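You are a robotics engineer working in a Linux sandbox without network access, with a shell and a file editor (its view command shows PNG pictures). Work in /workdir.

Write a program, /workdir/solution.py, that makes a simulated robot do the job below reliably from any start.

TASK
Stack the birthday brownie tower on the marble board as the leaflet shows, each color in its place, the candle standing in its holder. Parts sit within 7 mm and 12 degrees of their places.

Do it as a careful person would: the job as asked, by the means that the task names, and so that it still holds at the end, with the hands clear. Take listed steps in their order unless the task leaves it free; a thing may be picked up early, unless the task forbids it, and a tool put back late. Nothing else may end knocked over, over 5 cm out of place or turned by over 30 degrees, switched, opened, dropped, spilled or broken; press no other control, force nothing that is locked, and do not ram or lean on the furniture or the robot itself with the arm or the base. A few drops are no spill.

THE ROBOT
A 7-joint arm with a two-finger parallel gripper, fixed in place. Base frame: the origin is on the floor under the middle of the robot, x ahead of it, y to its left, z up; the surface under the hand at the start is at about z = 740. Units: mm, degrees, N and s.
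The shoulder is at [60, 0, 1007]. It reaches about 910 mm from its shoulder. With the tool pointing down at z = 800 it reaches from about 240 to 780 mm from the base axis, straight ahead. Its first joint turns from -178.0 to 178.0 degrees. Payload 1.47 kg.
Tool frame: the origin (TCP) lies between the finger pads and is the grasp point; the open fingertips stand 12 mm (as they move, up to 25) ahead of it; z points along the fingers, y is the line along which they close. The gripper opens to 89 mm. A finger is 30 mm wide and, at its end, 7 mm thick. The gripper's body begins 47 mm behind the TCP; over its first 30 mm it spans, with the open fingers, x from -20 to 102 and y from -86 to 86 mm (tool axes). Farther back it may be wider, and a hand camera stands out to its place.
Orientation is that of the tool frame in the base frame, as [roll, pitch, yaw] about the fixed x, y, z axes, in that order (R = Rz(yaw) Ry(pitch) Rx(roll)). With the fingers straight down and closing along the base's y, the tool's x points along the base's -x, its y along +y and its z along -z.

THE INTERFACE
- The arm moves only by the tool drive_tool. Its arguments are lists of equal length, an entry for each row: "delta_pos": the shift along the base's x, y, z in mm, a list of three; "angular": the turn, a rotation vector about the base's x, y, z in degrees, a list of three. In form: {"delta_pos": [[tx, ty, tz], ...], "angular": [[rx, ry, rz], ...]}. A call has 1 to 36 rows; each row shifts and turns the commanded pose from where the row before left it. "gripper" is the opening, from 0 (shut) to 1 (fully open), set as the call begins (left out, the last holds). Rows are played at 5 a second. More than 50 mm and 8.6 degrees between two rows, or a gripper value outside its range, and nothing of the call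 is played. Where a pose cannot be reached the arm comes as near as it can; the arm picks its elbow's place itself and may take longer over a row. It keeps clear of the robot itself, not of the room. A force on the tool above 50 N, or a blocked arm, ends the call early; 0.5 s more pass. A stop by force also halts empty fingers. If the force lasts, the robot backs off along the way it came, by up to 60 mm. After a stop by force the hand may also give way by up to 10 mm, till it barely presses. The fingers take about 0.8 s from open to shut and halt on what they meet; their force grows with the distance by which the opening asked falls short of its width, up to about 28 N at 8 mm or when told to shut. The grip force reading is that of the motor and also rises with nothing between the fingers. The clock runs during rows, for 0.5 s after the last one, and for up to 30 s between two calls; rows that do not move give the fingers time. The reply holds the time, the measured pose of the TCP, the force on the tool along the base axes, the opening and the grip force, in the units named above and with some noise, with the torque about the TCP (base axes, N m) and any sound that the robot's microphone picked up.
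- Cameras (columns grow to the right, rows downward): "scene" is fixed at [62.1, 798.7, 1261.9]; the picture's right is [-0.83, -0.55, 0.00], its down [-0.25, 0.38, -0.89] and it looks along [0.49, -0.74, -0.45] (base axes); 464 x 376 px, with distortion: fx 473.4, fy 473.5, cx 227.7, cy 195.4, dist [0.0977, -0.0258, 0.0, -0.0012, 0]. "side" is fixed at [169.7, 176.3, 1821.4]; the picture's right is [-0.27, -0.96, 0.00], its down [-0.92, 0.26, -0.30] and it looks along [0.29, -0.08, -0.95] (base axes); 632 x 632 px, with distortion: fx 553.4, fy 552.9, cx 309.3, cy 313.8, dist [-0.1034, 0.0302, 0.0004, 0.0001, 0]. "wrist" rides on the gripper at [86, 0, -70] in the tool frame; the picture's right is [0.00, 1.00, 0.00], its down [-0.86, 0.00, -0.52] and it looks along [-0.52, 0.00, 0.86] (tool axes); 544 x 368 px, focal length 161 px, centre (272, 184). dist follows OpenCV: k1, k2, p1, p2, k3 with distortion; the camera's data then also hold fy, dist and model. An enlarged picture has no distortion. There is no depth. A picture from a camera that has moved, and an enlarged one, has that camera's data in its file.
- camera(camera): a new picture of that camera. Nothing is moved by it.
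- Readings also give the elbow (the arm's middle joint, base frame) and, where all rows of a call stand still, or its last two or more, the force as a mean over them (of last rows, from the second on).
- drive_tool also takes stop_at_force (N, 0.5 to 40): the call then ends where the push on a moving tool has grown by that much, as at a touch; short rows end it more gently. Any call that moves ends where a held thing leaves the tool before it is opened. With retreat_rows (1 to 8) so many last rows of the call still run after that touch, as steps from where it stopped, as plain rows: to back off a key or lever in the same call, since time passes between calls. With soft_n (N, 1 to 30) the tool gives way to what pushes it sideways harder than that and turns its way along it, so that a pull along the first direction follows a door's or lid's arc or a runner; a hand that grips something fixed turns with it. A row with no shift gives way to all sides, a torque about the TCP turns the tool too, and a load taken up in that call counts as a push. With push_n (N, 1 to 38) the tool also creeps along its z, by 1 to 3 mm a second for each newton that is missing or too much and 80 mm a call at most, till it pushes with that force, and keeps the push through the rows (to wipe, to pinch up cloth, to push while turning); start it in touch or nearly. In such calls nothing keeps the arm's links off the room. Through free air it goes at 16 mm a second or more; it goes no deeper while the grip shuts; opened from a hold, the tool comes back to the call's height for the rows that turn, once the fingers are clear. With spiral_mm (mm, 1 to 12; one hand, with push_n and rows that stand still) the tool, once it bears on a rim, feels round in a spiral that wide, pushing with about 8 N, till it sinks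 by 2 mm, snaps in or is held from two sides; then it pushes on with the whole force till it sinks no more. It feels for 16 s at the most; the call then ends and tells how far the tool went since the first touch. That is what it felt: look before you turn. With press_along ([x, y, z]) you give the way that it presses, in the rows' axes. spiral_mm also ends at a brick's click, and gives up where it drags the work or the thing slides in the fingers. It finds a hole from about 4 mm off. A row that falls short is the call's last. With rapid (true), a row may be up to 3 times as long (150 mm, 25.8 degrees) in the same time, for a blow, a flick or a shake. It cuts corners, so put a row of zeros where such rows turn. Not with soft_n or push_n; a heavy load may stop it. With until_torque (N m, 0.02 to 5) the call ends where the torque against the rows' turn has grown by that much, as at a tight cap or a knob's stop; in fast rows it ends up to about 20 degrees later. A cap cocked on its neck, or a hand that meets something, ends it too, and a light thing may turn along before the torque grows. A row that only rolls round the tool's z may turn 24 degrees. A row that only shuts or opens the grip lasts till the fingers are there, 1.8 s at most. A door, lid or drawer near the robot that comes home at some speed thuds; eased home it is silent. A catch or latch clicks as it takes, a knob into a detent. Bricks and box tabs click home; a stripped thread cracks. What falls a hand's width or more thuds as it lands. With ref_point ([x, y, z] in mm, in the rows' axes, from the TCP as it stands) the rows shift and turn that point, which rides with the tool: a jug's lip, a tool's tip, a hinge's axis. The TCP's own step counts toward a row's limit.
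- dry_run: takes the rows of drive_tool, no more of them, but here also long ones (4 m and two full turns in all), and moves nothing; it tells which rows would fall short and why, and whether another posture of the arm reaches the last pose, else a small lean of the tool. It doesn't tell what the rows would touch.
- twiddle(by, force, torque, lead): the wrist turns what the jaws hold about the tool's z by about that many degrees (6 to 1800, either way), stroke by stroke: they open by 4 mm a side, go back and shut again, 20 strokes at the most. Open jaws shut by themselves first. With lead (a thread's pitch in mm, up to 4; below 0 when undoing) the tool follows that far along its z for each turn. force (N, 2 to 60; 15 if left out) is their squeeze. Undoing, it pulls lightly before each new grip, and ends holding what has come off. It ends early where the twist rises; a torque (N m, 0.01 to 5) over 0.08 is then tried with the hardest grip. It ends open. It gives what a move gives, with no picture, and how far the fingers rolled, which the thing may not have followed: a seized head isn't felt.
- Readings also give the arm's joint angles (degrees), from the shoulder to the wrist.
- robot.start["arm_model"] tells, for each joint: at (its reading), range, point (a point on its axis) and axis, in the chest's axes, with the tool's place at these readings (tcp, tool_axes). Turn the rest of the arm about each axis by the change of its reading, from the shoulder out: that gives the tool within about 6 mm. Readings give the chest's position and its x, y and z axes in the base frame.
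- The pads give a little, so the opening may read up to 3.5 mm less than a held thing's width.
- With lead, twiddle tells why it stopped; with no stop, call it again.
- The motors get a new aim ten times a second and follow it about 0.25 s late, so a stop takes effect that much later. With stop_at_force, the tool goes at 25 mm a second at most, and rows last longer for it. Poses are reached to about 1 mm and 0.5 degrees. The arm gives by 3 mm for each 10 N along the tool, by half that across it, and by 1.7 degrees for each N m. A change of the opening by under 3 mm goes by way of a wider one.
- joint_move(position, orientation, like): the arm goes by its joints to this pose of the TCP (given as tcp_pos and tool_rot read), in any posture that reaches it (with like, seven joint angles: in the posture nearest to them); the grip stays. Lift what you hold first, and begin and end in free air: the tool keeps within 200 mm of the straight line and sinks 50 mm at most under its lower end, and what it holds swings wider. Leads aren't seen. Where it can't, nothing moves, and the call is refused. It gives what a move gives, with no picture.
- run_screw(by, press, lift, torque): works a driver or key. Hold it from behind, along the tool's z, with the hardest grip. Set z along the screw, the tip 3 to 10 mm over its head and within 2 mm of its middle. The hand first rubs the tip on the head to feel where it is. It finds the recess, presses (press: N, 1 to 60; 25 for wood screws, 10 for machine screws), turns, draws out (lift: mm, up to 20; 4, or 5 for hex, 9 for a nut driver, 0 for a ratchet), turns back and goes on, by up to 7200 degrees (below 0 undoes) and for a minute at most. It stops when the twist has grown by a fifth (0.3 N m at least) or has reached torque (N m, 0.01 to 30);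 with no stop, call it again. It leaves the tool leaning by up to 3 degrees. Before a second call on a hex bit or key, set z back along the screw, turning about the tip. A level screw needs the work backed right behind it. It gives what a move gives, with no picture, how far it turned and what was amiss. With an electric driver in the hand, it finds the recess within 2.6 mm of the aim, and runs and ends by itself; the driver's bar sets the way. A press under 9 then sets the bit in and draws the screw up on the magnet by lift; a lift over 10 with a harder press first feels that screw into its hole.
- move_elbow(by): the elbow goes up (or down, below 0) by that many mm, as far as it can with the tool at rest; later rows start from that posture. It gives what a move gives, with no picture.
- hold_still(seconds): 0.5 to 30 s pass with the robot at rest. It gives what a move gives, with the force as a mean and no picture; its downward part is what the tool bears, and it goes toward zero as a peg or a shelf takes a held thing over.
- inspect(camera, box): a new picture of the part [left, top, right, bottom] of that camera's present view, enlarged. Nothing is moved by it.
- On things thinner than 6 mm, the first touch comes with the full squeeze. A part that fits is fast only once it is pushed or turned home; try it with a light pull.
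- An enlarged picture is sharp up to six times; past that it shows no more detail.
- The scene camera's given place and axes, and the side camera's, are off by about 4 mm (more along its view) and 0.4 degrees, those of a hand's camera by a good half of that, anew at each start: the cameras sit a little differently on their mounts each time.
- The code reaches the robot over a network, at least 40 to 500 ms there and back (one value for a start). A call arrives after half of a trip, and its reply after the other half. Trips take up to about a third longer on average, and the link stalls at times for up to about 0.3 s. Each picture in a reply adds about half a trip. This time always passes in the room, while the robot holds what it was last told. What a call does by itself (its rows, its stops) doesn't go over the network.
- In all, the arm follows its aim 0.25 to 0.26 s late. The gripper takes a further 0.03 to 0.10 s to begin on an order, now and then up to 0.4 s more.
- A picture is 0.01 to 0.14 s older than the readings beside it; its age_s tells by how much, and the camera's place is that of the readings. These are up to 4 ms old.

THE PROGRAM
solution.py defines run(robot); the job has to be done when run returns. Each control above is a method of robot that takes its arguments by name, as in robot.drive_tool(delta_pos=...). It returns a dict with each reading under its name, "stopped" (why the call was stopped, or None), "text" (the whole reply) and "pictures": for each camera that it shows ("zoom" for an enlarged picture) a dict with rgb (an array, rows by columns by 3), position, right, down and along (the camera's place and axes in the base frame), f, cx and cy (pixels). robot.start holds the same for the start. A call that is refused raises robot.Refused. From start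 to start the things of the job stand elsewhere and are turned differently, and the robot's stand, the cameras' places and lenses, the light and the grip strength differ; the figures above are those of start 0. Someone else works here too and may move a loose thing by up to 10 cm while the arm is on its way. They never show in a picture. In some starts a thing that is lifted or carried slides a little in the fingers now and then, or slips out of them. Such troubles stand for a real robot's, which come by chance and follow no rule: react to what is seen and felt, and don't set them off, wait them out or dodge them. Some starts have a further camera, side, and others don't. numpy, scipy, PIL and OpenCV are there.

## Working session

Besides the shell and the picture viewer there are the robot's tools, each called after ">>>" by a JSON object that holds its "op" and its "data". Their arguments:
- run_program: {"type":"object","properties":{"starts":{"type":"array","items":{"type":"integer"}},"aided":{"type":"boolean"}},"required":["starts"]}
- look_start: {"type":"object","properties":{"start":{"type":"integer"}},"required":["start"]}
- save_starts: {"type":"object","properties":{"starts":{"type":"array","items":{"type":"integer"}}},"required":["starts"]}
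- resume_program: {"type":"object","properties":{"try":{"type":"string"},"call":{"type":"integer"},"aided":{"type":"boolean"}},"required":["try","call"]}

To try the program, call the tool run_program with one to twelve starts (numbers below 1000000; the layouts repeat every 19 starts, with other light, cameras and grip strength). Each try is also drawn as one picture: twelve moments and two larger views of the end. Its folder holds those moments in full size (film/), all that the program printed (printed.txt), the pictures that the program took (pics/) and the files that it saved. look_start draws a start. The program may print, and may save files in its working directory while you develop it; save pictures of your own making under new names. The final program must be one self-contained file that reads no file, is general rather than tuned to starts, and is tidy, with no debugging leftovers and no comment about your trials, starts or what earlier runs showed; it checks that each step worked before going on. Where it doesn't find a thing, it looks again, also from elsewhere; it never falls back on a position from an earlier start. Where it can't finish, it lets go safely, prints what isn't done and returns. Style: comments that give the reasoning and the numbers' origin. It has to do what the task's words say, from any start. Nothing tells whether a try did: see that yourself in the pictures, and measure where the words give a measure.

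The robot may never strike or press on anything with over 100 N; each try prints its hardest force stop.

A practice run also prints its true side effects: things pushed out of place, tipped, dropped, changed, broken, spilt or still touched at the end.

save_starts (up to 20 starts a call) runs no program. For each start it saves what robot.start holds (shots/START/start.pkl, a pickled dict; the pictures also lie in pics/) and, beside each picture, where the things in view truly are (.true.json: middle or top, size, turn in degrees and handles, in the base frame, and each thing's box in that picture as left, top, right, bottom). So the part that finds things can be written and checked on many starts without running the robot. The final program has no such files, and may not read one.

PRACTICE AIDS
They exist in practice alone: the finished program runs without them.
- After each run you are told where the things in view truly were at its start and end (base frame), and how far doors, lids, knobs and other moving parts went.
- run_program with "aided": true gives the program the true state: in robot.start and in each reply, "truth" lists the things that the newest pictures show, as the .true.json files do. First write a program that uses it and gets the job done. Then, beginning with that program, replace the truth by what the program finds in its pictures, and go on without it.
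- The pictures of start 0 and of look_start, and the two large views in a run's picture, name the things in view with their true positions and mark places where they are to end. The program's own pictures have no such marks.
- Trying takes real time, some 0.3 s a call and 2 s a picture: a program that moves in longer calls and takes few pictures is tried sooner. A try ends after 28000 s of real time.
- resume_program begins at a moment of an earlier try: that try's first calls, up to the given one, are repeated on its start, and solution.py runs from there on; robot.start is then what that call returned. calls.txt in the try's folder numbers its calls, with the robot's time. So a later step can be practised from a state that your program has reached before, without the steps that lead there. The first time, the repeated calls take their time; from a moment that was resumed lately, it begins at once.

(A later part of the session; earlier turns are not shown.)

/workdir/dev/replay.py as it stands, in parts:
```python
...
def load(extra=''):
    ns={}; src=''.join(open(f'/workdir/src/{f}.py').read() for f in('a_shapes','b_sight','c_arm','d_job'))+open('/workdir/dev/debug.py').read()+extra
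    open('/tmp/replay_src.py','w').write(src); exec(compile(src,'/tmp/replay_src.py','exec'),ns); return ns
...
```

```bash
cd /workdir && sed -n 1,330p src/d_job.py
```

```text
# ---------------------------------------------------------------- the job

# A way to take or set down a thing: the pose, the pose to come down from, the fingers' opening.
Option = collections.namedtuple("Option", "cost pose above opening body")


class Job:
    DEEP, SHALLOW = 14.0, 6.5   # how far the fingers reach down a square; only their last 7.5 mm are thin
    CEILING = 1130.0

    def __init__(self, robot):
        self.arm = Arm(robot)
        self.table = 740.0      # as the robot's description gives it, till it is measured
        self.board = None
        self.things = []        # all that has been found, but for the load
        self.load = None        # what the hand holds, in the tool's frame
        self.vacant = []        # flat places from which a square was taken
        self.trued = [0] * len(PLAN)

    def others(self, *bodies):
        return [thing for thing in self.things if thing not in bodies]

    def all_of(self, kind):
        return [thing for thing in self.things if thing.kind == kind]

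    def floor_at(self, point, body=None):
        """Level of the highest flat thing under this point."""
        return max([self.table] + [thing.top for thing in self.others(body)
                                   if thing.lean < 10 and thing.kind != "candle" and thing.centre[2] < point[2]
                                   and all(abs((point - thing.centre) @ thing.axes)[:2] < thing.half[:2])])

    # ------------------------------------------------------------ getting about

    def carried(self, position, axes):
        """The load in the room, with the tool at that place."""
        return Body(self.load.kind, position + axes @ self.load.centre, axes @ self.load.axes)

    def clearance(self, pose, opening, ignore=None, with_load=False):
        axes = attitude(*pose[3:])
        ours = sum(hand_boxes(pose[:3], axes, opening), [])
        if with_load and self.load:
            ours.append(self.carried(pose[:3], axes).box)
        # The table counts as 4 mm lower, since the fingertips may go right down to it.
        table = (np.array([700, 0, self.table - 104]), np.eye(3), np.array([500, 900, 100]))
        return gap(ours, [table] + [thing.box for thing in self.others(ignore)])

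    def route(self, pose, opening):
        """Up, across and down, no higher than it takes to pass everything by 9 mm."""
        start = self.arm.aim
        count = int(max(apart(start, pose) / 25, abs(pose - start)[3:].max() / 10)) + 2
        for level in np.arange(min(start[2], pose[2]), self.CEILING, 8):
            ends = [raised(end, max(0, level - end[2])) for end in (start, pose)]
            if all(self.clearance(point, opening, with_load=True) > 9 for point in np.linspace(*ends, count)):
                return ends + [pose]
        return None

    def travel(self, pose, opening=None, rest=2):
        way = self.route(pose, opening or self.arm.width)
        if way is None:
            raise Mishap("no clear way for the hand")
        self.arm.move(*way, opening=opening, rest=rest)

    def cheapest(self, options, wanted):
        """The cheapest option that is clear and within reach. Less room than wanted adds to the cost."""
        queue = sorted((option.cost, order, False, option) for order, option in enumerate(options))
        too_far = set()
        while queue:
            cost, order, weighed, option = heapq.heappop(queue)
            stance = (id(option.body), *np.round(option.pose[3:]))
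            if stance in too_far:
                continue
            if not weighed:
                room = self.clearance(option.pose, option.opening, ignore=option.body)
                if room > 0.5:
                    heapq.heappush(queue, (cost + 6 * max(0, wanted - room), order, True, option))
                continue
            way = self.route(option.above, option.opening)
            if way and self.arm.can_reach(way + [option.pose]):
                return option
            too_far.add(stance)
        return None

    # ------------------------------------------------------------ finding things

    def overview(self, x, y, yaw=0, radius=265):
        """A picture from 350 mm above this place; at a tilt of 31 the camera looks straight down."""
        below = np.array([x, y, self.table])
        self.travel(self.arm.facing(below, yaw, 31, 350, ahead=0), None if self.load else self.arm.OPEN)
        return self.arm.look(below + heading(yaw) * 110, radius)

    def locate_board(self):
        """Finds the board afresh; what is built on it goes along."""
        for x, y in ((560, 0), (520, 200), (520, -200)):
            view = self.overview(x, y, radius=400)
            if view.white is None:
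                # Till the paper is found, the brightest part of the picture stands for white.
                pixels = view.rgb.reshape(-1, 3)
                view.white = np.median(pixels[pixels[:, 2] > np.percentile(pixels[:, 2], 95)], axis=0)
            board = find_board(view, self.table)
            if board.match > 0.5:
                break
        else:
            raise Mishap("the board is not to be seen")
        if self.board is None:
            self.board = board
            self.things.append(board)
            self.arm.white["wrist"] = paper_colour(view, board)
            self.arm.white["scene"] = paper_colour(self.arm.look(board.centre, 150, "scene"), board)
        self.board.become(fit([board], [view], self.others(self.board), SLIDE + SPIN))

    def calibrate(self):
        """The wrist camera sits up to 4 mm and half a degree from its given place. Views of the
        empty board's outlines from five sides give its true place, and the board's with it."""
        arm, shots = self.arm, []
        for yaw, tilt in ((-80, 30), (-60, 0), (0, 10), (60, 0), (80, 30)):
            self.travel(arm.facing(self.board.along(9), yaw, tilt, 240, ahead=12))
            view = arm.look(self.board.along(9), 115)
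            shots.append((view, arm.position, arm.axes, *find_marks(view, self.board)))
        marks, across = grid_marks()

        def corrected(change):
            return arm.lens + change[:3], arm.sight @ turn(change[3:6]), self.board.moved(change[6:9], Z * change[9])

        def misses(change):
            lens, sight, board = corrected(change)
            errors = []
            for view, position, axes, found, pixels in shots:
                view.position, view.axes = position + axes @ lens, sight @ axes.T
                spots = (view.cast(pixels, board.top) - board.centre) @ board.axes
                errors.append(((spots - marks[found]) * across[found]).sum(axis=1))
            return np.concatenate(errors)

        if min(len(pixels) for *_, pixels in shots) < 60:
            raise Mishap("the board's outlines are not where the board was")
        best = least_squares(misses, np.zeros(10), loss="soft_l1", f_scale=0.2)
        if np.percentile(abs(best.fun), 85) > 0.5:
            raise Mishap("the views of the board disagree")
        arm.lens, arm.sight, board = corrected(best.x)
        self.board.become(board)
        self.table = board.bottom
        # The exposure varies, and the paper's colour is truest where it is least bright.
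        arm.white["wrist"] = min((paper_colour(view, board) for view, *_ in shots), key=sum)

    def find_leaflet(self, views):
        """The leaflet is in the hand's way and has pictures of squares, so its place matters."""
        lean = turn(Y * 30)
        guesses = [Body("leaflet", [self.board.centre[0] + x, y, self.table] + lean @ [80, 0, 148.5], lean)
                   for y in (100, -100, 300) for x in (160, 260)]
        return fit(guesses, views, [self.board], np.array(SLIDE + SPIN) * [6, 6, 1, 1, 1, 1], margin=250)

    def attitudes(self, kind, point, anyhow):
        """First guesses at how a thing of this kind stands there, or with anyhow, lies there."""
        if kind == "stand":
            return [Body(kind, [*point[:2], self.table + 11], turn(Z * yaw)) for yaw in range(0, 180, 30)]
        if kind in PINS:
            floor = self.floor_at(point + Z * 8)
            guesses = [Body(kind, [*point[:2], floor + (0 if kind == "holder" else 14)], floor=floor)]
            # A lying holder rests on its flange and one end.
            leans = {"holder": (55, 110), "candle": (90,)}[kind]
            poses = [turn(Z * yaw) @ turn(Y * lean) for lean in leans for yaw in range(0, 360, 45)]
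        else:
            guesses = [Body(kind, point, turn(Z * yaw)) for yaw in (0, 30, 60)]
            poses = [turn(Z * yaw) @ turn(Y * 90) for yaw in range(0, 360 if kind == "iced" else 180, 45)]
            poses += [turn(Z * yaw) @ turn(Y * 180) for yaw in (0, 45) if kind == "iced"]
        return guesses + [Body(kind, point, axes) for axes in poses if anyhow]

    def search(self, kind, views):
        """The best fit for one more thing of this kind, among the patches that nothing explains."""
        colours = {colour for colour, _ in KINDS[kind][1]}
        size = {"holder": 12, "candle": 3, "stand": 60}.get(kind, 30)
        levels = self.table + (np.arange(4, 150, 8) if kind in PINS else np.arange(16, 110, 14))
        best = None
        for point in itertools.islice(peaks(views, colours, self.things, size, levels), 4):
            if kind in PINS:
                # They are too small to judge from so high up, and nothing else has their colours.
                return Body(kind, point)
            if kind in SQUARES:
                # Height is told poorly from here, so it is taken from what lies beneath; trays are 4 mm thick.
                point[2] = max(self.floor_at(point), self.table + 4) + HIGH / 2
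            body = fit(self.attitudes(kind, point, False), views, self.things, SLIDE + SPIN, margin=40)
            if best is None or body.match > best.match:
                best = body
            if body.match > 0.8:
                body.sure = True
                break
        return best if best and best.match > 0.4 else None

    def survey(self):
        """Looks over the whole table: keeps what is still in its place and searches for the rest."""
        side = 1 if self.arm.aim[1] > 0 else -1
        views = [self.overview(560, y * side) for y in (260, 0, -260)]
        if not self.board_stays(views):
            self.locate_board()
        for leaflet in self.all_of("leaflet"):
            self.things.remove(leaflet)
        self.things.append(self.find_leaflet(views))
        for thing in self.others(self.board, *self.all_of("leaflet")):
            if not (thing.sure and self.refit(thing, views, noise=6)):
                self.things.remove(thing)
        # Where something is missing, there are further views from the near and far sides.
        for places in ([], [(450, 250, 60), (450, -250, -60)], [(680, -250, 0), (680, 250, 0)]):
            views += [self.overview(*place) for place in places]
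            for kind in self.missing():
                body = self.search(kind, views)
                if body:
                    self.things.append(body)
            if not self.missing():
                break

    def missing(self):
        kit = [*PINS, "stand"] + [kind for kind, *_ in PLAN]
        for thing in self.things + [self.load] * bool(self.load):
            if thing.kind in kit:
                kit.remove(thing.kind)
        return kit

    def board_stays(self, views, *before):
        board = fit([self.board], views, self.others(self.board) + list(before), SLIDE + SPIN)
        return board.seen < 0.05 or (board.match > 0.75 and apart(board.centre, self.board.centre) < 6
                                     and abs(board.yaw - self.board.yaw) < 4)

    def refit(self, body, views, noise=0.0, rise=False):
        """Whether the body is still about where it was. Its place is brought up to date, unless
        the change is no more than the noise of these views (mm)."""
        found = fit([body], views, self.others(body), SLIDE + SPIN * (body.kind not in PINS) + RISE * rise)
        if found.seen < 0.2:
            return noise > 0
        if found.match < (0.5 if body.kind in PINS else 0.75) or np.linalg.norm(found.centre - body.centre) > 12:
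            return False
        if max(apart(found.centre, body.centre), abs(wrap(found.yaw - body.yaw)) / 2) >= noise:
            body.become(found)
        return True

    def examine(self, body):
        """Close views from three sides tell how a thing lies."""
        views = []
        outward = bearing(body.centre)
        for yaw, tilt in ((-50, 15), (0, 45), (50, 15), (0, 25), (-30, 35), (30, 35), (0, 60)):
            pose = self.arm.facing(body.centre, outward + yaw, tilt, 190)
            if len(views) < 3 and self.cheapest([Option(0, pose, pose, self.arm.OPEN, None)], 0):
                self.travel(pose, self.arm.OPEN)
                views.append(self.arm.look(body.centre, 60))
        if len(views) < 2:
            raise Mishap(f"no close view of the {body.kind}")
        self.things.remove(body)
        freedoms = SLIDE + RISE + TIP + SPIN
        found = fit(self.attitudes(body.kind, body.centre, False), views, self.things, freedoms, margin=25)
        if found.match < 0.85 or found.lean > 10:
            found = fit(self.attitudes(body.kind, body.centre, True), views, self.things, freedoms, margin=45)
        if found.match < 0.6:
            raise Mishap(f"the {body.kind} is not where it seemed to be")
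        body.become(found)
        body.sure = True
        self.things.append(body)

    # ------------------------------------------------------------ taking hold

    def grip_pose(self, point, depth, yaw, tilt, width):
        """The pose with the pads round this point and their lowest corner a depth below it.
        Tilted pads reach down with one corner, so the point is taken nearer that corner."""
        side = 1 if tilt >= 0 else -1
        corner = point - Z * depth - heading(yaw) * side * 15 * (1 - abs(tilt) / 45)
        return np.r_[corner - attitude(yaw, tilt) @ [-15 * side, 0, fingertip(width)], yaw, tilt]

    def stances(self, body):
        """Yields (cost, yaw, tilt) for the ways to take a body so that a turn about the line of
        closing will stand it upright. Pins are best taken at a tilt of 25: the wrist camera then
        looks along them, and the arm reaches 100 mm further."""
        pin, up = body.kind in PINS, body.axes[:, 2]
        if pin and body.lean < 15:
            yaws = range(-90, 91, 15)
        elif pin:
            yaws = [bearing(up), bearing(-up)]
        else:
            levelest = min(abs(body.axes[2, :2]))
            yaws = [bearing(np.cross(axis, Z) * sign) for axis in body.axes.T[:2] for sign in (1, -1)
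                    if abs(axis[2]) < levelest + 0.15]
        for yaw in yaws:
            rise = np.degrees(np.arctan2(up @ heading(yaw), up[2]))
            if body.kind == "iced":
                rise = rise if abs(rise) < 135 else wrap(rise - 90)     # upside down: onto its side first
            rises = [rise] if pin or body.kind == "iced" else [rise, wrap(rise + 180)]
            for rise, tilt in itertools.product(rises, (25, 35, 10, 0, -10, -20, -30) if pin else (0, 15, 30, -15, -30, 60)):
                if -35 <= tilt + rise <= (95 if pin else 65):
                    best = 25 if pin else 0
                    yield (abs(tilt - best) + 2 * abs(tilt + rise - best) + abs(yaw - bearing(body.centre)) / 8
                           + abs(yaw - self.arm.aim[3]) / 15 + 30 * (abs(yaw) > 135)), yaw, tilt

    def grasps(self, body, shallow):
        """Yields the options for taking a body."""
        for cost, yaw, tilt in self.stances(body):
            if body.kind in PINS:
                # The holder is taken by its tube, just clear of the flange; the candle so high that
                # the fingers will stay clear of the holder.
                point, depth, width = (body.along(9.5), 6, 13) if body.kind == "holder" else (body.along(6), 8, 7)
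                if body.lean > 15:
                    depth = min(8, point[2] - self.floor_at(point, body) - 1)
                ways = [(extra, self.grip_pose(point, depth, yaw, tilt, width), opening) for extra, opening in ((0, 32), (15, 22))]
            else:
                # In a crowd the fingers open less, reach less deep, or take the square off its middle.
                grips = [(0, self.DEEP, 58), (8, self.DEEP, 52)] * (not shallow) + [(60, self.SHALLOW, 52), (70, self.SHALLOW, 48)]
                ways = [(extra + 3 * abs(aside), self.grip_pose(body.centre + Z * HIGH / 2 + heading(yaw) * aside,
                                                               depth + abs(tilt) / 4, yaw, tilt, SIDE), opening)
                        for extra, depth, opening in grips for aside in (0, 8, -8, 15, -15)]
            for extra, pose, opening in ways:
                yield Option(cost + extra + apart(body.centre, self.board.centre) / 30, pose, self.hover(body, pose), opening, body)

    def hover(self, body, pose):
        """The pose above a grasp at which the fingertips are well clear of the thing."""
        return raised(pose, body.top + 44 - pose[2])

    def best_grasp(self, bodies, shallow):
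        option = self.cheapest([option for body in bodies for option in self.grasps(body, shallow)], 6)
        if option is None:
            raise Mishap(f"no room or reach to take the {bodies[0].kind}")
        return option

    def fetch(self, bodies, shallow=False):
        """Takes the handiest of these things, looking at it and its neighbours once more just before."""
        arm = self.arm
        for body in [body for body in bodies if not body.sure]:
            self.examine(body)
        option = self.best_grasp(bodies, shallow)
        body = option.body
        self.travel(option.above, option.opening)
        view = arm.look(body.centre, 50 if body.kind in PINS else 75)
        if not self.refit(body, [view], rise=body.kind in SQUARES and not shallow):
            body.sure = False
            raise Mishap(f"the {body.kind} is no longer where it was")
        for other in self.others(body):
```

```bash
cd /workdir && sed -n 330,660p src/d_job.py; cat dev/debug.py dev/build.sh dev/replay.py dev/ed.py dev/pics.py
```

```text
        for other in self.others(body):
            if other.kind in SQUARES and apart(other.centre, body.centre) < 80 and apart(other.centre, self.board.centre) > 100:
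                self.refit(other, [view], noise=1.5)
        _, pose, above, opening, _ = self.best_grasp([body], shallow)
        self.travel(above, opening, rest=0)
        if arm.move(raised(pose, 4), pose, step=[5, 2], feel=3):
            if arm.position[2] > pose[2] + 3:
                body.sure = False
                raise Mishap(f"the fingers met something on their way down to the {body.kind}")
            arm.move(raised(arm.aim, 1))
        # Asking for 6 mm less than a square's width holds it without crushing it.
        arm.grip(0 if body.kind in PINS else SIDE - 6)
        if not self.holds(body.kind):
            body.sure = False
            width = arm.width
            arm.grip(opening)
            raise Mishap(f"the fingers closed to {width:.0f} mm on the {body.kind}")
        self.things.remove(body)
        self.load = Body(body.kind, arm.axes.T @ (body.centre - arm.position), arm.axes.T @ body.axes)
        # The pads centre the thing and turn it square to themselves.
        self.load.centre[1] = 0
        up = self.load.axes[:, 2] * [1, 0, 1]
        self.load.axes = turn(Y * np.degrees(np.arctan2(up[0], up[2])))
        if body.kind in SQUARES and body.lean < 5 and apart(body.centre, self.board.centre) > 180:
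            self.vacant.append(body)

    def holds(self, kind):
        low, high = {"holder": (9, 24), "candle": (3.5, 9)}.get(kind, (38.5, 47))
        return low < self.arm.width < high

    def measure_load(self, views):
        """Brings the load's place in the hand up to date. Between the pads it can only shift
        along them, most readily downwards, and turn about the line of closing."""
        arm = self.arm
        if not self.holds(self.load.kind):
            raise Mishap(f"the {self.load.kind} is no longer in the hand")
        ahead, across = heading(arm.aim[3]), arm.axes[:, 1]
        freedoms = [np.r_[ahead * 2, 0, 0, 0], np.r_[Z * -4, 0, 0, 0], np.r_[0, 0, 0, across * 4]]
        found = fit([self.carried(arm.position, arm.axes)], views, self.things, freedoms, margin=25,
                    stiffness=0.001 if len(views) > 1 else 0.004)
        if found.match > 0.5:
            self.load = Body(found.kind, arm.axes.T @ (found.centre - arm.position), arm.axes.T @ found.axes)
        return found

    def upright_tilt(self):
        """The tool's tilt at which the load stands upright; a square may rest on any face."""
        up = self.load.axes[:, 2]
        tilt = np.degrees(np.arctan2(up[0], -up[2]))
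        if self.load.kind in PINS or (self.load.kind == "iced" and -40 < tilt < 70):
            return tilt
        flat = wrap(tilt, 180)
        return flat if -40 < flat < 70 and self.load.kind != "iced" else wrap(tilt, 90) % -90 + 90 * (wrap(tilt, 90) % -90 < -35)

    def holding_at(self, point, level, yaw, tilt):
        """The pose that puts the point at this level on the load's axis at that place."""
        return np.r_[point - attitude(yaw, tilt) @ self.load.along(level), yaw, tilt]

    def let_go(self, opening):
        """Opens, rises clear of the thing, and returns it as it now stands in the room."""
        arm = self.arm
        body = self.carried(arm.position, arm.axes)
        arm.grip(opening)
        self.load = None
        self.things.append(body)
        arm.move(self.hover(body, arm.aim), step=15)
        return body

    # ------------------------------------------------------------ the squares

    def slot(self, index):
        kind, forward, left, layer = PLAN[index]
        return Body(kind, self.board.centre + self.board.axes @ [forward * PITCH, left * PITCH, 9 + HIGH * (layer + 0.5)],
                    self.board.axes)

    def occupant(self, slot):
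        for thing in self.all_of(slot.kind):
            if thing.sure and thing.lean < 6 and apart(thing.centre, slot.centre) < 14 and abs(thing.top - slot.top) < 6:
                return thing
        return None

    @staticmethod
    def misfit(square, slot):
        """How far a square is off, as a share of the 7 mm and 12 degrees allowed."""
        return max(apart(square.centre, slot.centre) / 7, abs(wrap(square.yaw - slot.yaw, 90)) / 12)

    def placing(self, goal, height):
        """The best option for setting the load down at the goal, or None. A finger's rib is 14 mm
        thick and the gaps are 15 mm, so between two neighbours the square is set down a little
        away from them; it is trued up afterwards, with the thin tips alone."""
        tilt, options = self.upright_tilt(), []
        for quarter, aside in itertools.product(range(-2, 3), (0, 5.5, -5.5)):
            yaw = wrap(goal.yaw, 90) + 90 * quarter
            place = goal.moved(heading(yaw + 90) * aside)
            pose = self.holding_at(place.centre, 0, yaw, tilt)
            cost = 20 * abs(aside) + abs(yaw - self.arm.aim[3]) / 10 + abs(yaw) * (0.05 + abs(tilt) / 50)
            if abs(yaw) < 150:
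                options.append(Option(cost, pose, raised(pose, height), SIDE + 6, place))
        return self.cheapest(options, 12)

    def lower(self, pose, slack):
        """Lowers the load till it rests, at 10 mm a second over the last stretch."""
        arm = self.arm
        arm.move(raised(pose, min(slack, arm.aim[2] - pose[2])), raised(pose, -8), step=[5, 2], feel=2.5, rest=0)
        if arm.position[2] > pose[2] + slack:
            arm.move(raised(arm.aim, 15))
            raise Mishap(f"the {self.load.kind} met something above its place")

    def set_down(self, option):
        """Carries the square over its place, checks it and the board there, and sets it down."""
        arm, centre, (yaw, tilt) = self.arm, option.body.centre, option.pose[3:]
        height = option.above[2] - option.pose[2]
        self.travel(option.above)
        if height > HIGH:
            view = arm.look(self.carried(arm.position, arm.axes).centre, 110)
            square = self.measure_load([view])
            if not self.board_stays([view], square):
                raise Mishap("the board is no longer where it was")
            arm.move(raised(self.holding_at(centre, 0, yaw, tilt), height - 5), rest=1)
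        self.lower(self.holding_at(centre, 0, yaw, tilt), 11)
        square = self.let_go(SIDE + 6)
        if square.lean < 20:
            square.become(Body(square.kind, [*square.centre[:2], centre[2]], turn(Z * yaw)))
            square.sure = self.refit(square, [arm.look(square.centre, 55)])
        if not square.sure:
            self.examine(square)

    def park(self):
        """Sets the load down on a place that a square has left free."""
        here = self.arm.position
        for spot in sorted(self.vacant, key=lambda spot: apart(spot.centre, here) + np.linalg.norm(spot.centre[:2])):
            if gap([spot.box], [thing.box for thing in self.things]) < 15:
                continue
            height = abs(attitude(0, self.upright_tilt()) @ self.load.axes)[2] @ self.load.half
            goal = spot.moved(Z * (height - HIGH / 2))
            option = self.placing(goal, 35)
            if option:
                return self.set_down(option)
        raise Mishap("no free place to set the load down")

    def fill(self, index):
        """Brings a square to this place of the plan, or trues up the one that is there."""
        slot = self.slot(index)
        square = self.occupant(slot)
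        height = HIGH + 12
        if square:
            self.trued[index] += 1
            self.fetch([square], shallow=True)
            height = 10
        elif not (self.load and self.load.kind == slot.kind):
            built = [self.occupant(self.slot(earlier)) for earlier in range(len(PLAN))]
            loose = [thing for thing in self.others(*built) if thing.kind in SQUARES]
            # A square that has come to lie on the board has to go first, whatever its colour.
            strays = [thing for thing in loose if gap([thing.box], [self.board.moved(Z * 30).box]) < -10 or thing.bottom > self.board.top + 10]
            choices = strays or [thing for thing in loose if thing.kind == slot.kind]
            if not choices:
                raise Mishap(f"no {slot.kind} square is to be seen")
            self.fetch(choices)
        slot = self.slot(index)
        option = self.load.kind == slot.kind and abs(self.upright_tilt()) < 20 and self.placing(slot, height)
        if option:
            self.set_down(option)
        else:
            self.park()

    def check_tower(self):
        """Looks straight down on the tower, since setting one square down may nudge another."""
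        self.travel(self.arm.facing(self.board.along(9 + HIGH), 0, 22, 250), self.arm.OPEN)
        view = self.arm.look(self.board.along(9 + HIGH), 110)
        for square in filter(None, [self.occupant(self.slot(index)) for index in range(len(PLAN))]):
            if not self.refit(square, [view], noise=2):
                square.sure = False
                raise Mishap(f"a {square.kind} square of the tower is out of place")

    # ------------------------------------------------------------ holder and candle

    SINK = {"holder": 15.0, "candle": 12.0}     # the peg's length, and the depth of the holder's bore

    def socket(self, kind):
        """What a pin goes into."""
        return self.all_of("iced" if kind == "holder" else "holder")[0]

    def planted(self, pin):
        socket = self.socket(pin.kind)
        seat = socket.along(socket.half[2] - self.SINK[pin.kind])
        foot = pin.along(-pin.half[2])
        return pin.sure and pin.lean < 10 and apart(foot, seat) < 4 and abs(foot[2] - seat[2]) < 4

    def plant(self, kind):
        """Sets the holder's peg in the iced square, or the candle in the holder."""
        arm, socket = self.arm, self.socket(kind)
        # With the line of closing towards the scene camera, that camera sees just those
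        # shifts and turns that the pads leave free.
        yaw = wrap(bearing(socket.centre - arm.robot.start["pictures"]["scene"]["position"]) + 90, 180)
        hole = Body("hole", socket.along(socket.half[2]))
        if not self.load:
            self.travel(arm.facing(hole.centre, yaw, 25, 150, ahead=6), 60)
            view = arm.look(hole.centre, 25)
            hole = fit([hole], [view], [], SLIDE, margin=6)
            if hole.match < 0.6 or not self.refit(socket, [view]):
                socket.sure = False
                raise Mishap(f"the hole of the {socket.kind} is not where it was")
            socket.centre[:2] += (hole.centre - socket.along(socket.half[2]))[:2]
            if not self.all_of(kind):
                raise Mishap(f"the {kind} is not to be seen")
            self.fetch(self.all_of(kind))
            # Out of its hole in the stand, straight up.
            arm.move(raised(arm.aim, 24), step=6, rest=0)
        foot = -self.load.half[2]
        self.travel(self.holding_at(hole.centre + Z * 14, foot, yaw, self.upright_tilt()))
        # After a miss, the aim is varied by less than the play between pin and hole.
        for nudge in [(0, 0), (0, 0), (0.7, 0), (-0.7, 0), (0, 0.7), (0, -0.7), (1, 1), (-1, -1), (1, -1), (-1, 1)]:
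            mouth = hole.centre + [*nudge, 0]
            for _ in range(4):
                pin = self.measure_load(self.views_of_pin(socket))
                if pin.match < 0.5:
                    raise Mishap(f"the {kind} can't be made out in the hand")
                if apart(pin.along(foot), mouth) < 1.5 and pin.lean < 2.5 and pin.along(foot)[2] < mouth[2] + 10:
                    break
                arm.move(self.holding_at(mouth + Z * 7, foot, yaw, self.upright_tilt()), step=10)
            self.line_up(mouth + Z * 3, foot)
            arm.move(raised(arm.aim, -3 - self.SINK[kind] - 3), step=1, feel=3, rest=0)
            sunk = mouth[2] - self.carried(arm.position, arm.axes).along(foot)[2]
            if sunk > self.SINK[kind] - 4:
                pin = self.let_go(arm.width + 10)
                self.examine(pin)
                return
            arm.move(raised(arm.aim, sunk + 7), step=5)
        raise Mishap(f"the {kind} does not go into the {socket.kind}")

    def views_of_pin(self, socket):
        """The load from above and from the side. The scene camera's place is known only to a
        few mm, so its view is shifted till it shows the socket where the wrist camera found it."""
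        arm = self.arm
        pin = self.carried(arm.position, arm.axes)
        views = [arm.look(pin.centre, 35)]
        side = arm.look((pin.centre + socket.centre) / 2, 65, "scene")
        shifts = [np.r_[axis * 4, 0, 0, 0] for axis in side.axes[:2]]
        guesses = [socket.moved(side.axes[:2].T @ shift) for shift in ((0, 0), (10, 10), (10, -10), (-10, 10), (-10, -10))]
        found = fit(guesses, [side], self.others(socket), shifts, margin=30)
        if found.match > 0.5:
            side.position = side.position - (found.centre - socket.centre)
            views.append(side)
        return views

    def line_up(self, point, level):
        """Brings the load's end over a point. The arm heeds no change under 1 mm, so each
        correction goes by way of a pose 3 mm higher."""
        arm = self.arm
        for _ in range(4):
            error = point - self.carried(arm.position, arm.axes).along(level)
            if np.hypot(*error[:2]) < 0.3 and abs(error[2]) < 1.5:
                return
            pose = arm.aim + np.r_[error, 0, 0]
            arm.move(raised(pose, 3), pose, step=3)

    # ------------------------------------------------------------ the whole

    def undone(self):
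        """What is not yet as the leaflet shows it, in the leaflet's order: (name, step)."""
        steps = []
        for index, (kind, forward, left, layer) in enumerate(PLAN):
            slot = self.slot(index)
            square = self.occupant(slot)
            covered = any(thing.bottom > slot.top - 6 and apart(thing.centre, slot.centre) < 50
                          for thing in self.things if thing.kind in SQUARES + PINS)
            # A third of what is allowed leaves room for the error of the measurement.
            limit = 0.85 if covered or self.trued[index] >= 3 else 0.35
            if not square or self.misfit(square, slot) > limit:
                steps.append((f"{kind} square at ({forward}, {left}) of layer {layer + 1}", layer, lambda index=index: self.fill(index)))
        for kind in PINS:
            if steps or not any(self.planted(pin) for pin in self.all_of(kind)):
                steps.append((kind, 3, lambda kind=kind: self.plant(kind)))
        return steps

    def recover(self):
        """After a mishap: finds out whether the load is still held, rises, and looks again."""
        arm = self.arm
        arm.move()
        if self.load and not self.holds(self.load.kind):
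            self.load = None
        arm.move(raised(arm.aim, 40), step=20)

    def work(self):
        self.arm.unfold()
        calibrated = surveyed = False
        checked = 0     # so many layers have been looked over since they were finished
        mishaps = 0
        for _ in range(70):
            try:
                if not calibrated:
                    self.locate_board()
                    self.calibrate()
                    calibrated = True
                if not surveyed:
                    self.survey()
                    surveyed = True
                steps = self.undone()
                stage = steps[0][1] if steps else 4
                if stage > checked and not self.load:
                    self.check_tower()
                    checked = stage
                elif steps:
                    checked = min(checked, stage)
                    steps[0][2]()
                else:
                    return
            except Mishap as mishap:
                print("Looking again:", mishap)
                mishaps += 1
                if mishaps > 12:
                    return
                self.recover()
                surveyed = False


def run(robot):
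    job = Job(robot)
    job.work()
    job.travel(job.arm.HOME)
    left = [name for name, *_ in job.undone()]
    print("Not done: " + "; ".join(left) if left else "The tower stands, with holder and candle.")


# ================= development harness (not part of the final program)
import pickle as _pk, time as _time, traceback as _tb, sys as _sys, zlib as _zl
_LOG = []
_REC = []
_TRUTH = {'t': [], 'time': 0}
_NAME = {'fudge brownie': 'fudge', 'blondie': 'blondie', 'red velvet square': 'red', 'iced square': 'iced', 'marble board': 'board', 'candle holder': 'holder'}
def _log(*a):
    _LOG.append(f"[{len(_REC)} t={_TRUTH['time']:.0f}] " + ' '.join(str(np.round(x, 2).tolist()) if isinstance(x, (np.ndarray, float, np.floating)) else str(x) for x in a))
class _Recorder:
    def __init__(s, robot):
        s._r = robot; s.start = robot.start; s.Refused = robot.Refused
    def __getattr__(s, name):
        def call(**kw):
            r = getattr(s._r, name)(**kw)
            _REC.append((name, kw, {**r, 'pictures': {c: {k: v for k, v in p.items() if k != 'rgb'} for c, p in r.get('pictures', {}).items()}}))
            if r.get('would fall short'): _log('   dry', r['text'][:260].replace('\n', ' '))
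            if r.get('truth') and r.get('pictures'): _TRUTH['t'] = r['truth']
            if 't' in r: _TRUTH['time'] = r['t']
            return r
        return call
_fit = fit
def fit(guesses, views, others, freedoms, *a, **k):
    b = _fit(guesses, views, others, freedoms, *a, **k)
    T = [t for t in _TRUTH['t'] if _NAME.get(t['name']) == b.kind]
    e = ''
    if T:
        t = min(T, key=lambda t: np.linalg.norm(b.centre - t['centre']))
        e = f"err {np.round(b.centre - t['centre'], 1).tolist()} {wrap(b.yaw - t['yaw'], 90):.1f} tilt {t['tilt']}"
    _log('   fit', _sys._getframe(1).f_code.co_name, b.kind, np.round(b.centre, 1), f'yaw {b.yaw:.1f} lean {b.lean:.1f} m {b.match:.2f} s {b.seen:.2f} d {np.round(b.centre - guesses[0].centre, 1).tolist()}', e)
    return b
def _trace(name):
    f = getattr(Job, name)
    def g(self, *a, **k):
        _log(name, *[x.kind if isinstance(x, Body) else x for x in a if not isinstance(x, list)])
        try:
            r = f(self, *a, **k)
        except Mishap as m:
            _log('!!', name, m); raise
        if name in ('fetch', 'lower', 'line_up'): _log('  ->', self.arm.position, self.arm.aim, 'w', self.arm.width, 'load', self.load.centre, self.upright_tilt())
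        if name == 'calibrate': _log('  ->', self.arm.lens, self.board.centre, self.board.yaw, self.arm.white)
        return r
    setattr(Job, name, g)
for _n in ('calibrate', 'survey', 'examine', 'fetch', 'fill', 'park', 'lower', 'check_tower', 'plant', 'line_up', 'let_go', 'recover', 'locate_board'): _trace(_n)
_run = run
def run(robot):
    t0 = _time.process_time(); _LOG.clear(); _REC.clear()
    try:
        _run(_Recorder(robot))
    except BaseException:
        _log(_tb.format_exc()); print(_tb.format_exc()[-700:])
    finally:
        open('trace.txt', 'w').write('\n'.join(_LOG) + '\n')
        if not getattr(robot, 'replay', False): _pk.dump((robot.start, _REC), open('rec.pkl', 'wb'))
        print(f"calls {len(_REC)} t {_TRUTH['time']:.0f} cpu {_time.process_time() - t0:.0f}")
#!/bin/bash
cd /workdir; cat src/a_shapes.py src/b_sight.py src/c_arm.py src/d_job.py > dev/prog.py
if [ "$1" = final ]; then cp dev/prog.py solution.py; else cat dev/prog.py dev/debug.py $1 > solution.py; fi
python3 -m py_compile solution.py
"""python3 dev/replay.py RUN : replays the recorded replies against the present sources (trace in /tmp/trace.txt)"""
import sys,pickle,os
def load(extra=''):
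    ns={}; src=''.join(open(f'/workdir/src/{f}.py').read() for f in('a_shapes','b_sight','c_arm','d_job'))+open('/workdir/dev/debug.py').read()+extra
    open('/tmp/replay_src.py','w').write(src); exec(compile(src,'/tmp/replay_src.py','exec'),ns); return ns
def record(run):
    import glob,numpy as np; from PIL import Image
    start,rec=pickle.load(open(f'/workdir/runs/{run}/rec.pkl','rb'))
    F=iter(sorted(f for f in glob.glob(f'/workdir/runs/{run}/pics/*.png') if not os.path.basename(f).startswith('000_')))
    for n,k,r in rec:
        for p in r['pictures'].values(): p['rgb']=np.array(Image.open(next(F)).convert('RGB'))
    return start,rec
class Replay:
    replay=True
    class Refused(Exception): pass
    def __init__(s,run): s.start,s.rec=record(run); s.i=0
    def __getattr__(s,name):
        def call(**kw):
            if name=='dry_run' and (s.i>=len(s.rec) or s.rec[s.i][0]!=name): return {}
            while name!='dry_run' and s.i<len(s.rec) and s.rec[s.i][0]=='dry_run': s.i+=1
            if s.i>=len(s.rec) or s.rec[s.i][0]!=name: raise SystemExit(f'diverged at {s.i}: {name}')
            s.i+=1; return s.rec[s.i-1][2]
        return call
if __name__=='__main__':
    os.chdir('/tmp'); load()['run'](Replay(sys.argv[1]))
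class Ed:
    def __init__(s,f): s.f=f'/workdir/src/{f}.py' if '/' not in f else f; s.s=open(s.f).read()
    def r(s,a,b):
        assert s.s.count(a)==1,(s.s.count(a),a); s.s=s.s.replace(a,b); return s
    def span(s,a,b,new):
        assert s.s.count(a)==1,(s.s.count(a),a); i=s.s.index(a); j=s.s.index(b,i+1) if b else len(s.s); s.s=s.s[:i]+new+s.s[j:]; return s
    def w(s): open(s.f,'w').write(s.s)
"""python3 dev/pics.py RUN from to [cols] [W]: montage of the pictures taken in those calls -> /tmp/m.png"""
import sys,pickle; sys.path.insert(0,'/workdir/dev')
from mont import mont
from replay import record
s,rec=record(sys.argv[1]); a,b=int(sys.argv[2]),int(sys.argv[3])
P=[(i+1,list(r['pictures'].values())[0]['rgb']) for i,(n,k,r) in enumerate(rec) if r.get('pictures') and a<=i+1<=b]
mont([p for _,p in P],'/tmp/m.png',int(sys.argv[4]) if len(sys.argv)>4 else 3,int(sys.argv[5]) if len(sys.argv)>5 else 480,[i for i,_ in P])
```

```bash
cd /workdir && ls runs | tail -8 && python3 - <<'E'
import pickle,numpy as np
s,rec=pickle.load(open('runs/010_start0/rec.pkl','rb'))
print(s.keys())
print(s['arm_model'])
for i,(n,k,r) in enumerate(rec):
    if n in('drive_tool','joint_move') and 'joint angles' in r or 'joint_angles' in r:
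        j=r.get('joint angles',r.get('joint_angles'))
        if n in('drive_tool','joint_move') and len(k.get('delta_pos',[0]*9))>6: print(i+1,n[:5],np.round(r['tcp_pos']).astype(int).tolist(),np.round(r['tool_rot']).astype(int).tolist(),np.round(j).astype(int).tolist(),np.round(r['elbow']).astype(int).tolist(),(r['stopped'] or '')[:30])
E
```

```text
008_start25
008_start26
008_start27
008_start29
009_start0
009_start14
010_start0
010_start14Traceback (most recent call last):
  File "<stdin>", line 2, in <module>
FileNotFoundError: [Errno 2] No such file or directory: 'runs/010_start0/rec.pkl'
```

```bash
cd /workdir && ls runs/010_start0 runs/010_start14 runs/009_start0 | head -60; find . -name rec.pkl
```

```text
runs/009_start0:
calls.txt
film
film.png
pics
printed.txt
solution.py
trace.txt

runs/010_start0:
calls.txt
film
film.png
pics
printed.txt
solution.py
trace.txt

runs/010_start14:
calls.txt
film
film.png
pics
printed.txt
solution.py
trace.txt
```

```bash
cd /workdir && cat runs/010_start0/printed.txt | tail -30; head -c 1500 runs/010_start0/calls.txt; ls runs/010_start0/pics | head; cat runs/010_start0/pics/$(ls runs/010_start0/pics | grep json | sed -n 10p); du -sh runs/007_start9/*
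```

```text
Looking again: stopped in row 9: the held thing left the tool; the commanded pose is now the measured one
Looking again: the fudge is no longer in the hand
ap: the fudge is no longer in the hand

During handling of the above exception, another exception occurred:

Traceback (most recent call last):
  File "solution.py", line 1261, in run
    _run(_Recorder(robot))
    ~~~~^^^^^^^^^^^^^^^^^^
  File "solution.py", line 1208, in run
    job.work()
    ~~~~~~~~^^
  File "solution.py", line 1202, in work
    self.recover()
    ~~~~~~~~~~~~^^
  File "solution.py", line 1249, in g
    r = f(self, *a, **k)
  File "solution.py", line 1168, in recover
    arm.move()
    ~~~~~~~~^^
  File "solution.py", line 513, in move
    raise Mishap(stopped)
<run_path>.Mishap: stopped in row 1: the held thing left the tool; the commanded pose is now the measured one

calls 230 t 319 cpu 7
1 3.7 s joint_move
2 6.1 s drive_tool
3 6.4 s inspect
4 6.9 s inspect
5 10.9 s drive_tool
6 11.2 s inspect
7 13.9 s drive_tool
8 14.2 s inspect
9 17.6 s drive_tool
10 17.9 s inspect
11 21.3 s drive_tool
12 21.6 s inspect
13 24.4 s drive_tool
14 24.7 s inspect
15 28.7 s drive_tool
16 29.0 s inspect
17 31.9 s drive_tool
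18 32.2 s inspect
19 35.1 s drive_tool
20 35.5 s inspect
21 38.1 s dry_run
22 42.5 s drive_tool
23 42.8 s inspect
24 43.3 s dry_run
25 44.7 s drive_tool
26 47.5 s drive_tool
27 49.4 s drive_tool
28 49.7 s dry_run
29 52.3 s drive_tool
30 52.6 s inspect
31 54.0 s drive_tool
32 57.5 s drive_tool
33 58.7 s drive_tool
34 60.5 s drive_tool
35 60.8 s inspect
36 61.3 s dry_run
37 63.1 s drive_tool
38 63.4 s inspect
39 63.8 s dry_run
40 65.2 s drive_tool
41 67.8 s drive_tool
42 69.7 s drive_tool
43 70.0 s dry_run
44 71.8 s drive_tool
45 74.2 s drive_tool
46 75.4 s drive_tool
47 77.0 s drive_tool
48 77.3 s inspect
49 77.8 s dry_run
50 80.6 s drive_tool
51 80.9 s inspect
52 81.4 s dry_run
53 82.8 s drive_tool
54 85.6 s drive_tool
55 87.6 s drive_tool
56 87.9 s dry_run
57 90.7 s drive_tool
58 91.0 s inspect
59 92.4 s drive_tool
60 95.7 s drive_tool
61 96.9 s drive_tool
62 98.7 s drive_tool
63 99.0 s inspect
64 99.5 s dry_run
65 102.7 s drive_tool
66 103.0 s inspect
67 103.5 s dry_run
68 104.9 s drive_tool
69 107.7 s drive_tool
70 109.6 s drive_tool
71 110.0 s dry_run
72 113.0 s drive_tool
73 113.3 s inspect
74 114.7 s drive_tool
75 117.9 s drive_tool
76 119.1 s drive_tool
7000_scene.json
000_scene.png
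000_side.json
000_side.png
000_wrist.json
000_wrist.png
004_zoom.json
004_zoom.png
005_zoom.json
005_zoom.png
{"position": [576.0, -46.7, 994.0], "right": [0.9848, -0.1733, 0.0045], "down": [-0.1734, -0.9847, 0.0184], "along": [0.0012, -0.0189, -0.9998], "f": 377.8, "cx": 274.3, "cy": 264.9, "age_s": 0.112}8.0K	runs/007_start9/calls.txt
2.3M	runs/007_start9/film
1.3M	runs/007_start9/film.png
39M	runs/007_start9/log.pkl
17M	runs/007_start9/pics
4.0K	runs/007_start9/printed.txt
12K	runs/007_start9/solution.py
```

```bash
cd /workdir && cat dev/ld.py; python3 - <<'E'
import pickle,numpy as np
s=pickle.load(open('shots/0/start.pkl','rb'))
print(s.keys())
import json
print(json.dumps(s['arm_model'],default=str))
L=pickle.load(open('runs/007_start9/log.pkl','rb'))
print(type(L),len(L),type(L[0]), L[0].keys() if isinstance(L[0],dict) else [type(x) for x in L[0]])
E
grep -n "dry" runs/010_start0/trace.txt | cut -c1-330 | head -20
```

```text
import glob,json,numpy as np
from PIL import Image
def load(run):
    out=[]
    for f in sorted(glob.glob(f'{run}/pics/*.png')):
        d=json.load(open(f[:-4]+'.json')); d={k:(np.array(v) if isinstance(v,list) else v) for k,v in d.items()}
        d['rgb']=np.array(Image.open(f).convert('RGB')); d['name']=f.split('/')[-1][:-4]; out.append(d)
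    return out
dict_keys(['stopped', 'text', 't', 'tcp_pos', 'tool_rot', 'contact_force', 'wrist_torque', 'gripper_width', 'grasp_force', 'joint angles', 'elbow', 'chest position', 'chest axes', 'pictures', 'arm_model'])
{"at": [-41.35, -13.21, 6.74, 117.27, 1.59, 75.85, 144.82], "range": [[-175.0, 175.0], [-116.0, 118.0], [-175.0, 175.0], [-3.0, 181.0], [-175.0, 175.0], [-95.0, 178.0], [-175.0, 175.0]], "point": [[60.0, 0.0, 0.0], [60.0, 0.0, 0.0], [9.7, 44.2, 285.2], [51.9, 15.3, 297.2], [340.1, -185.1, 288.6], [340.1, -185.1, 288.6], [402.2, -228.9, 191.6]], "axis": [[0.0, 0.0, 1.0], [0.6606, 0.7507, 0.0], [-0.1716, 0.151, 0.9735], [0.5702, 0.8211, -0.0268], [0.7927, -0.5585, -0.2443], [0.576, 0.8175, 0.0001], [0.0001, 0.0001, -1.0]], "slides": [false, false, false, false, false, false, false], "tcp": [402.3, -228.9, 41.8], "tool_axes": [[-1.0, -0.0001, -0.0001], [-0.0001, 1.0, 0.0001], [0.0001, 0.0001, -1.0]]}
<class 'list'> 67 <class 'dict'> dict_keys(['tag', 'pic', 'truth', 'st'])
74:[79 t=121]    dry would fall short: row 4, 5, 6 (row 4: joint 1 at its end (1 is at the shoulder); short by 8.0 mm and 0.0 degrees; another posture of the arm reaches the last pose)
75:[80 t=121]    dry would fall short: row 4, 5, 6 (row 4: joint 1 at its end (1 is at the shoulder); short by 8.0 mm and 2.0 degrees; another posture of the arm reaches the last pose)
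125:[123 t=188]    dry would fall short: row 3, 4, 5, 6 (row 3: joint 1, 6 at its end (1 is at the shoulder); short by 81.0 mm and 15.0 degrees; another posture of the arm reaches the last pose)
126:[124 t=188]    dry would fall short: row 3, 4, 5, 6 (row 3: joint 1, 6 at its end (1 is at the shoulder); short by 86.0 mm and 2.0 degrees; another posture of the arm reaches the last pose)
127:[125 t=188]    dry would fall short: row 4, 5, 6, 7, 8, 9 (row 4: joint 1, 6 at its end (1 is at the shoulder); short by 10.0 mm and 4.0 degrees; another posture of the arm reaches the last pose)
128:[126 t=188]    dry would fall short: row 3, 4, 5, 6 (row 3: joint 1, 6 at its end (1 is at the shoulder); short by 64.0 mm and 13.0 degrees; another posture of the arm reaches the last pose)
129:[127 t=188]    dry would fall short: row 3, 4, 5, 6 (row 3: joint 1, 6 at its end (1 is at the shoulder); short by 102.0 mm and 20.0 degrees; no clear posture reaches the last pose from here; it does with the tool turned by [-8.0, -12.0, 3.0] degrees about the base axes)
130:[128 t=188]    dry would fall short: row 3, 4, 5, 6 (row 3: joint 1, 6 at its end (1 is at the shoulder); short by 111.0 mm and 5.0 degrees; no clear posture reaches the last pose from here; it does with the tool turned by [-8.0, -12.0, -3.0] degrees about the base axes)
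131:[129 t=188]    dry would fall short: row 3, 4, 5, 6 (row 3: joint 1 at its end (1 is at the shoulder); short by 54.0 mm and 2.0 degrees; another posture of the arm reaches the last pose)
132:[130 t=188]    dry would fall short: row 5, 6, 7, 8, 9 (row 5: joint 1 at its end (1 is at the shoulder); short by 9.0 mm and 4.0 degrees; another posture of the arm reaches the last pose)
133:[131 t=188]    dry would fall short: row 4, 5, 6, 7, 8, 9 (row 4: joint 1, 6 at its end (1 is at the shoulder); short by 53.0 mm and 21.0 degrees; no clear posture reaches the last pose from here; it does with the tool turned by [-8.0, -12.0, -3.0] degrees about the base axes)
134:[132 t=188]    dry would fall short: row 6, 7, 8, 9, 10, 11, 12 (row 6: joint 1, 6, 7 at its end (1 is at the shoulder); short by 33.0 mm and 20.0 degrees; another posture of the arm reaches the last pose)
135:[133 t=188]    dry would fall short: row 3, 4, 5, 6 (row 3: joint 1, 6 at its end (1 is at the shoulder); short by 53.0 mm and 11.0 degrees; another posture of the arm reaches the last pose)
136:[134 t=188]    dry would fall short: row 3, 4, 5, 6 (row 3: joint 1, 6 at its end (1 is at the shoulder); short by 125.0 mm and 25.0 degrees; no clear posture reaches the last pose from here; it does with the tool turned by [-14.0, -24.0, 11.0] degrees about the base axes)
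137:[135 t=188]    dry would fall short: row 3, 4, 5, 6 (row 3: joint 1, 6 at its end (1 is at the shoulder); short by 129.0 mm and 10.0 degrees; no clear posture reaches the last pose from here; it does with the tool turned by [-17.0, -22.0, -11.0] degrees about the base axes)
138:[136 t=188]    dry would fall short: row 7, 8, 9 (row 7: joint 7 at its end (1 is at the shoulder); short by 65.0 mm and 27.0 degrees; another posture of the arm reaches the last pose)
139:[137 t=188]    dry would fall short: row 3, 4, 5, 6, 7, 8, 9 (row 3: joint 1, 6 at its end (1 is at the shoulder); short by 14.0 mm and 6.0 degrees; no clear posture reaches the last pose from here; it does with the tool turned by [-17.0, -22.0, -11.0] degrees about the base axe
140:[138 t=188]    dry would fall short: row 6, 7, 8, 9, 10, 11, 12 (row 6: joint 7 at its end (1 is at the shoulder); short by 19.0 mm and 11.0 degrees; no clear posture reaches the last pose from here; it does with the tool turned by [-8.0, -12.0, 3.0] degrees about the base axes)
141:[139 t=188]    dry would fall short: row 5, 6, 7, 8, 9, 10, 11, 12 (row 5: joint 1, 6 at its end (1 is at the shoulder); short by 35.0 mm and 21.0 degrees; another posture of the arm reaches the last pose)
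142:[140 t=188]    dry would fall short: row 4, 5, 6 (row 4: joint 1 at its end (1 is at the shoulder); short by 130.0 mm and 10.0 degrees; another posture of the arm reaches the last pose)
```

```bash
cd /workdir && python3 - <<'E'
import pickle,numpy as np
for run in ('007_start9','008_start25'):
  try: L=pickle.load(open(f'runs/{run}/log.pkl','rb'))
  except Exception as e: print(e); continue
  for e in L[::3]:
    r=e['st']
    print(e['tag'],np.round(r['tcp_pos']).astype(int).tolist(),np.round(r['tool_rot']).astype(int).tolist(),np.round(r.get('joint angles',[0])).astype(int).tolist(),np.round(r.get('elbow',[0])).astype(int).tolist())
E
```

```text
survey [519, 0, 1059] [-180, -20, 0] [0, -19, 0, 128, 0, 51, 0] [15, 1, 1301]
cal [598, 115, 868] [180, -30, -90] [17, 30, 8, 94, -33, 72, 128] [243, 60, 1236]
cal [587, -14, 868] [180, 0, 70] [-30, 20, 31, 112, -13, 52, -62] [194, -48, 1269]
held [599, 16, 817] [-180, 0, -93] [2, 24, -1, 111, 0, 44, 94] [228, 5, 1252]
held [656, 10, 831] [-180, 0, -3] [-11, 34, 15, 95, -10, 53, 10] [262, -29, 1224]
held [542, 18, 833] [-180, 0, -3] [-12, 14, 14, 124, -5, 43, 8] [178, -11, 1280]
held [603, 70, 831] [-180, 0, -93] [4, 24, 4, 109, -2, 47, 101] [226, 15, 1254]
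held [594, -45, 832] [-180, 0, 87] [-38, 27, 37, 111, -22, 49, -77] [213, -83, 1251]
held [658, 70, 839] [-180, 0, 87] [-21, 38, 35, 92, -25, 58, -65] [272, -51, 1214]
held [649, -44, 840] [180, 0, 87] [-33, 36, 35, 96, -24, 56, -76] [253, -86, 1222]
held [540, 72, 838] [-180, 0, -93] [1, 13, 8, 124, -3, 43, 103] [179, 7, 1276]
held [538, -39, 841] [-180, 0, 87] [-41, 15, 38, 124, -14, 45, -82] [170, -54, 1281]
held [630, 43, 862] [-180, 0, 87] [-28, 31, 38, 100, -22, 57, -68] [239, -58, 1234]
held [626, -15, 861] [-180, 0, -93] [-13, 25, 13, 102, -7, 53, 96] [227, -27, 1249]
held [565, -14, 863] [180, 0, -3] [-25, 15, 25, 117, -9, 49, 8] [180, -33, 1280]
held [573, 46, 868] [180, 0, -93] [-8, 16, 14, 115, -5, 50, 102] [189, -4, 1276]
held [597, 15, 887] [180, 0, 87] [-38, 23, 44, 108, -19, 56, -72] [200, -60, 1258]
H [698, -144, 849] [-180, -25, 10] [-43, 34, 31, 105, -12, 23, -20] [226, -118, 1221]
Hheld [592, 18, 900] [180, -25, 0] [-32, 5, 33, 134, -10, 17, 10] [136, -13, 1293]
Hin [562, 18, 920] [-180, -25, 0] [-32, -4, 35, 139, 4, 19, -1] [95, 16, 1302]
Cover [584, 22, 927] [-180, -25, 0] [-29, 0, 31, 134, -2, 22, 4] [111, 2, 1300]
Ctouch [586, 21, 921] [-180, -25, 0] [-29, 1, 31, 134, -4, 21, 5] [115, 0, 1298]
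end [588, 21, 965] [-180, -25, 0] [-27, -4, 29, 130, 2, 28, 2] [97, 7, 1303]
survey [519, -2, 1061] [-180, -20, 0] [0, -19, 0, 127, 0, 52, -1] [15, -1, 1301]
held [526, 10, 831] [180, 0, -10] [-11, 11, 12, 128, -4, 41, 14] [167, -6, 1284]
held [648, 44, 839] [180, 0, -100] [6, 31, -3, 97, 2, 53, 103] [256, 21, 1232]
held [514, -46, 840] [180, 0, -100] [-9, 8, 4, 130, -1, 42, 95] [153, -12, 1291]
held [549, -24, 856] [180, 0, -10] [-22, 12, 20, 122, -6, 46, 12] [173, -24, 1282]
stand [645, -229, 900] [-180, -25, -20] [-28, 20, 7, 112, -4, 23, 1] [194, -66, 1262]
Hover [580, 2, 892] [-180, -25, 0] [-23, 3, 23, 137, -4, 15, 4] [125, -7, 1297]
Cover [576, 5, 927] [-180, -25, 0] [-18, -2, 18, 136, 1, 21, 0] [100, 4, 1299]
```

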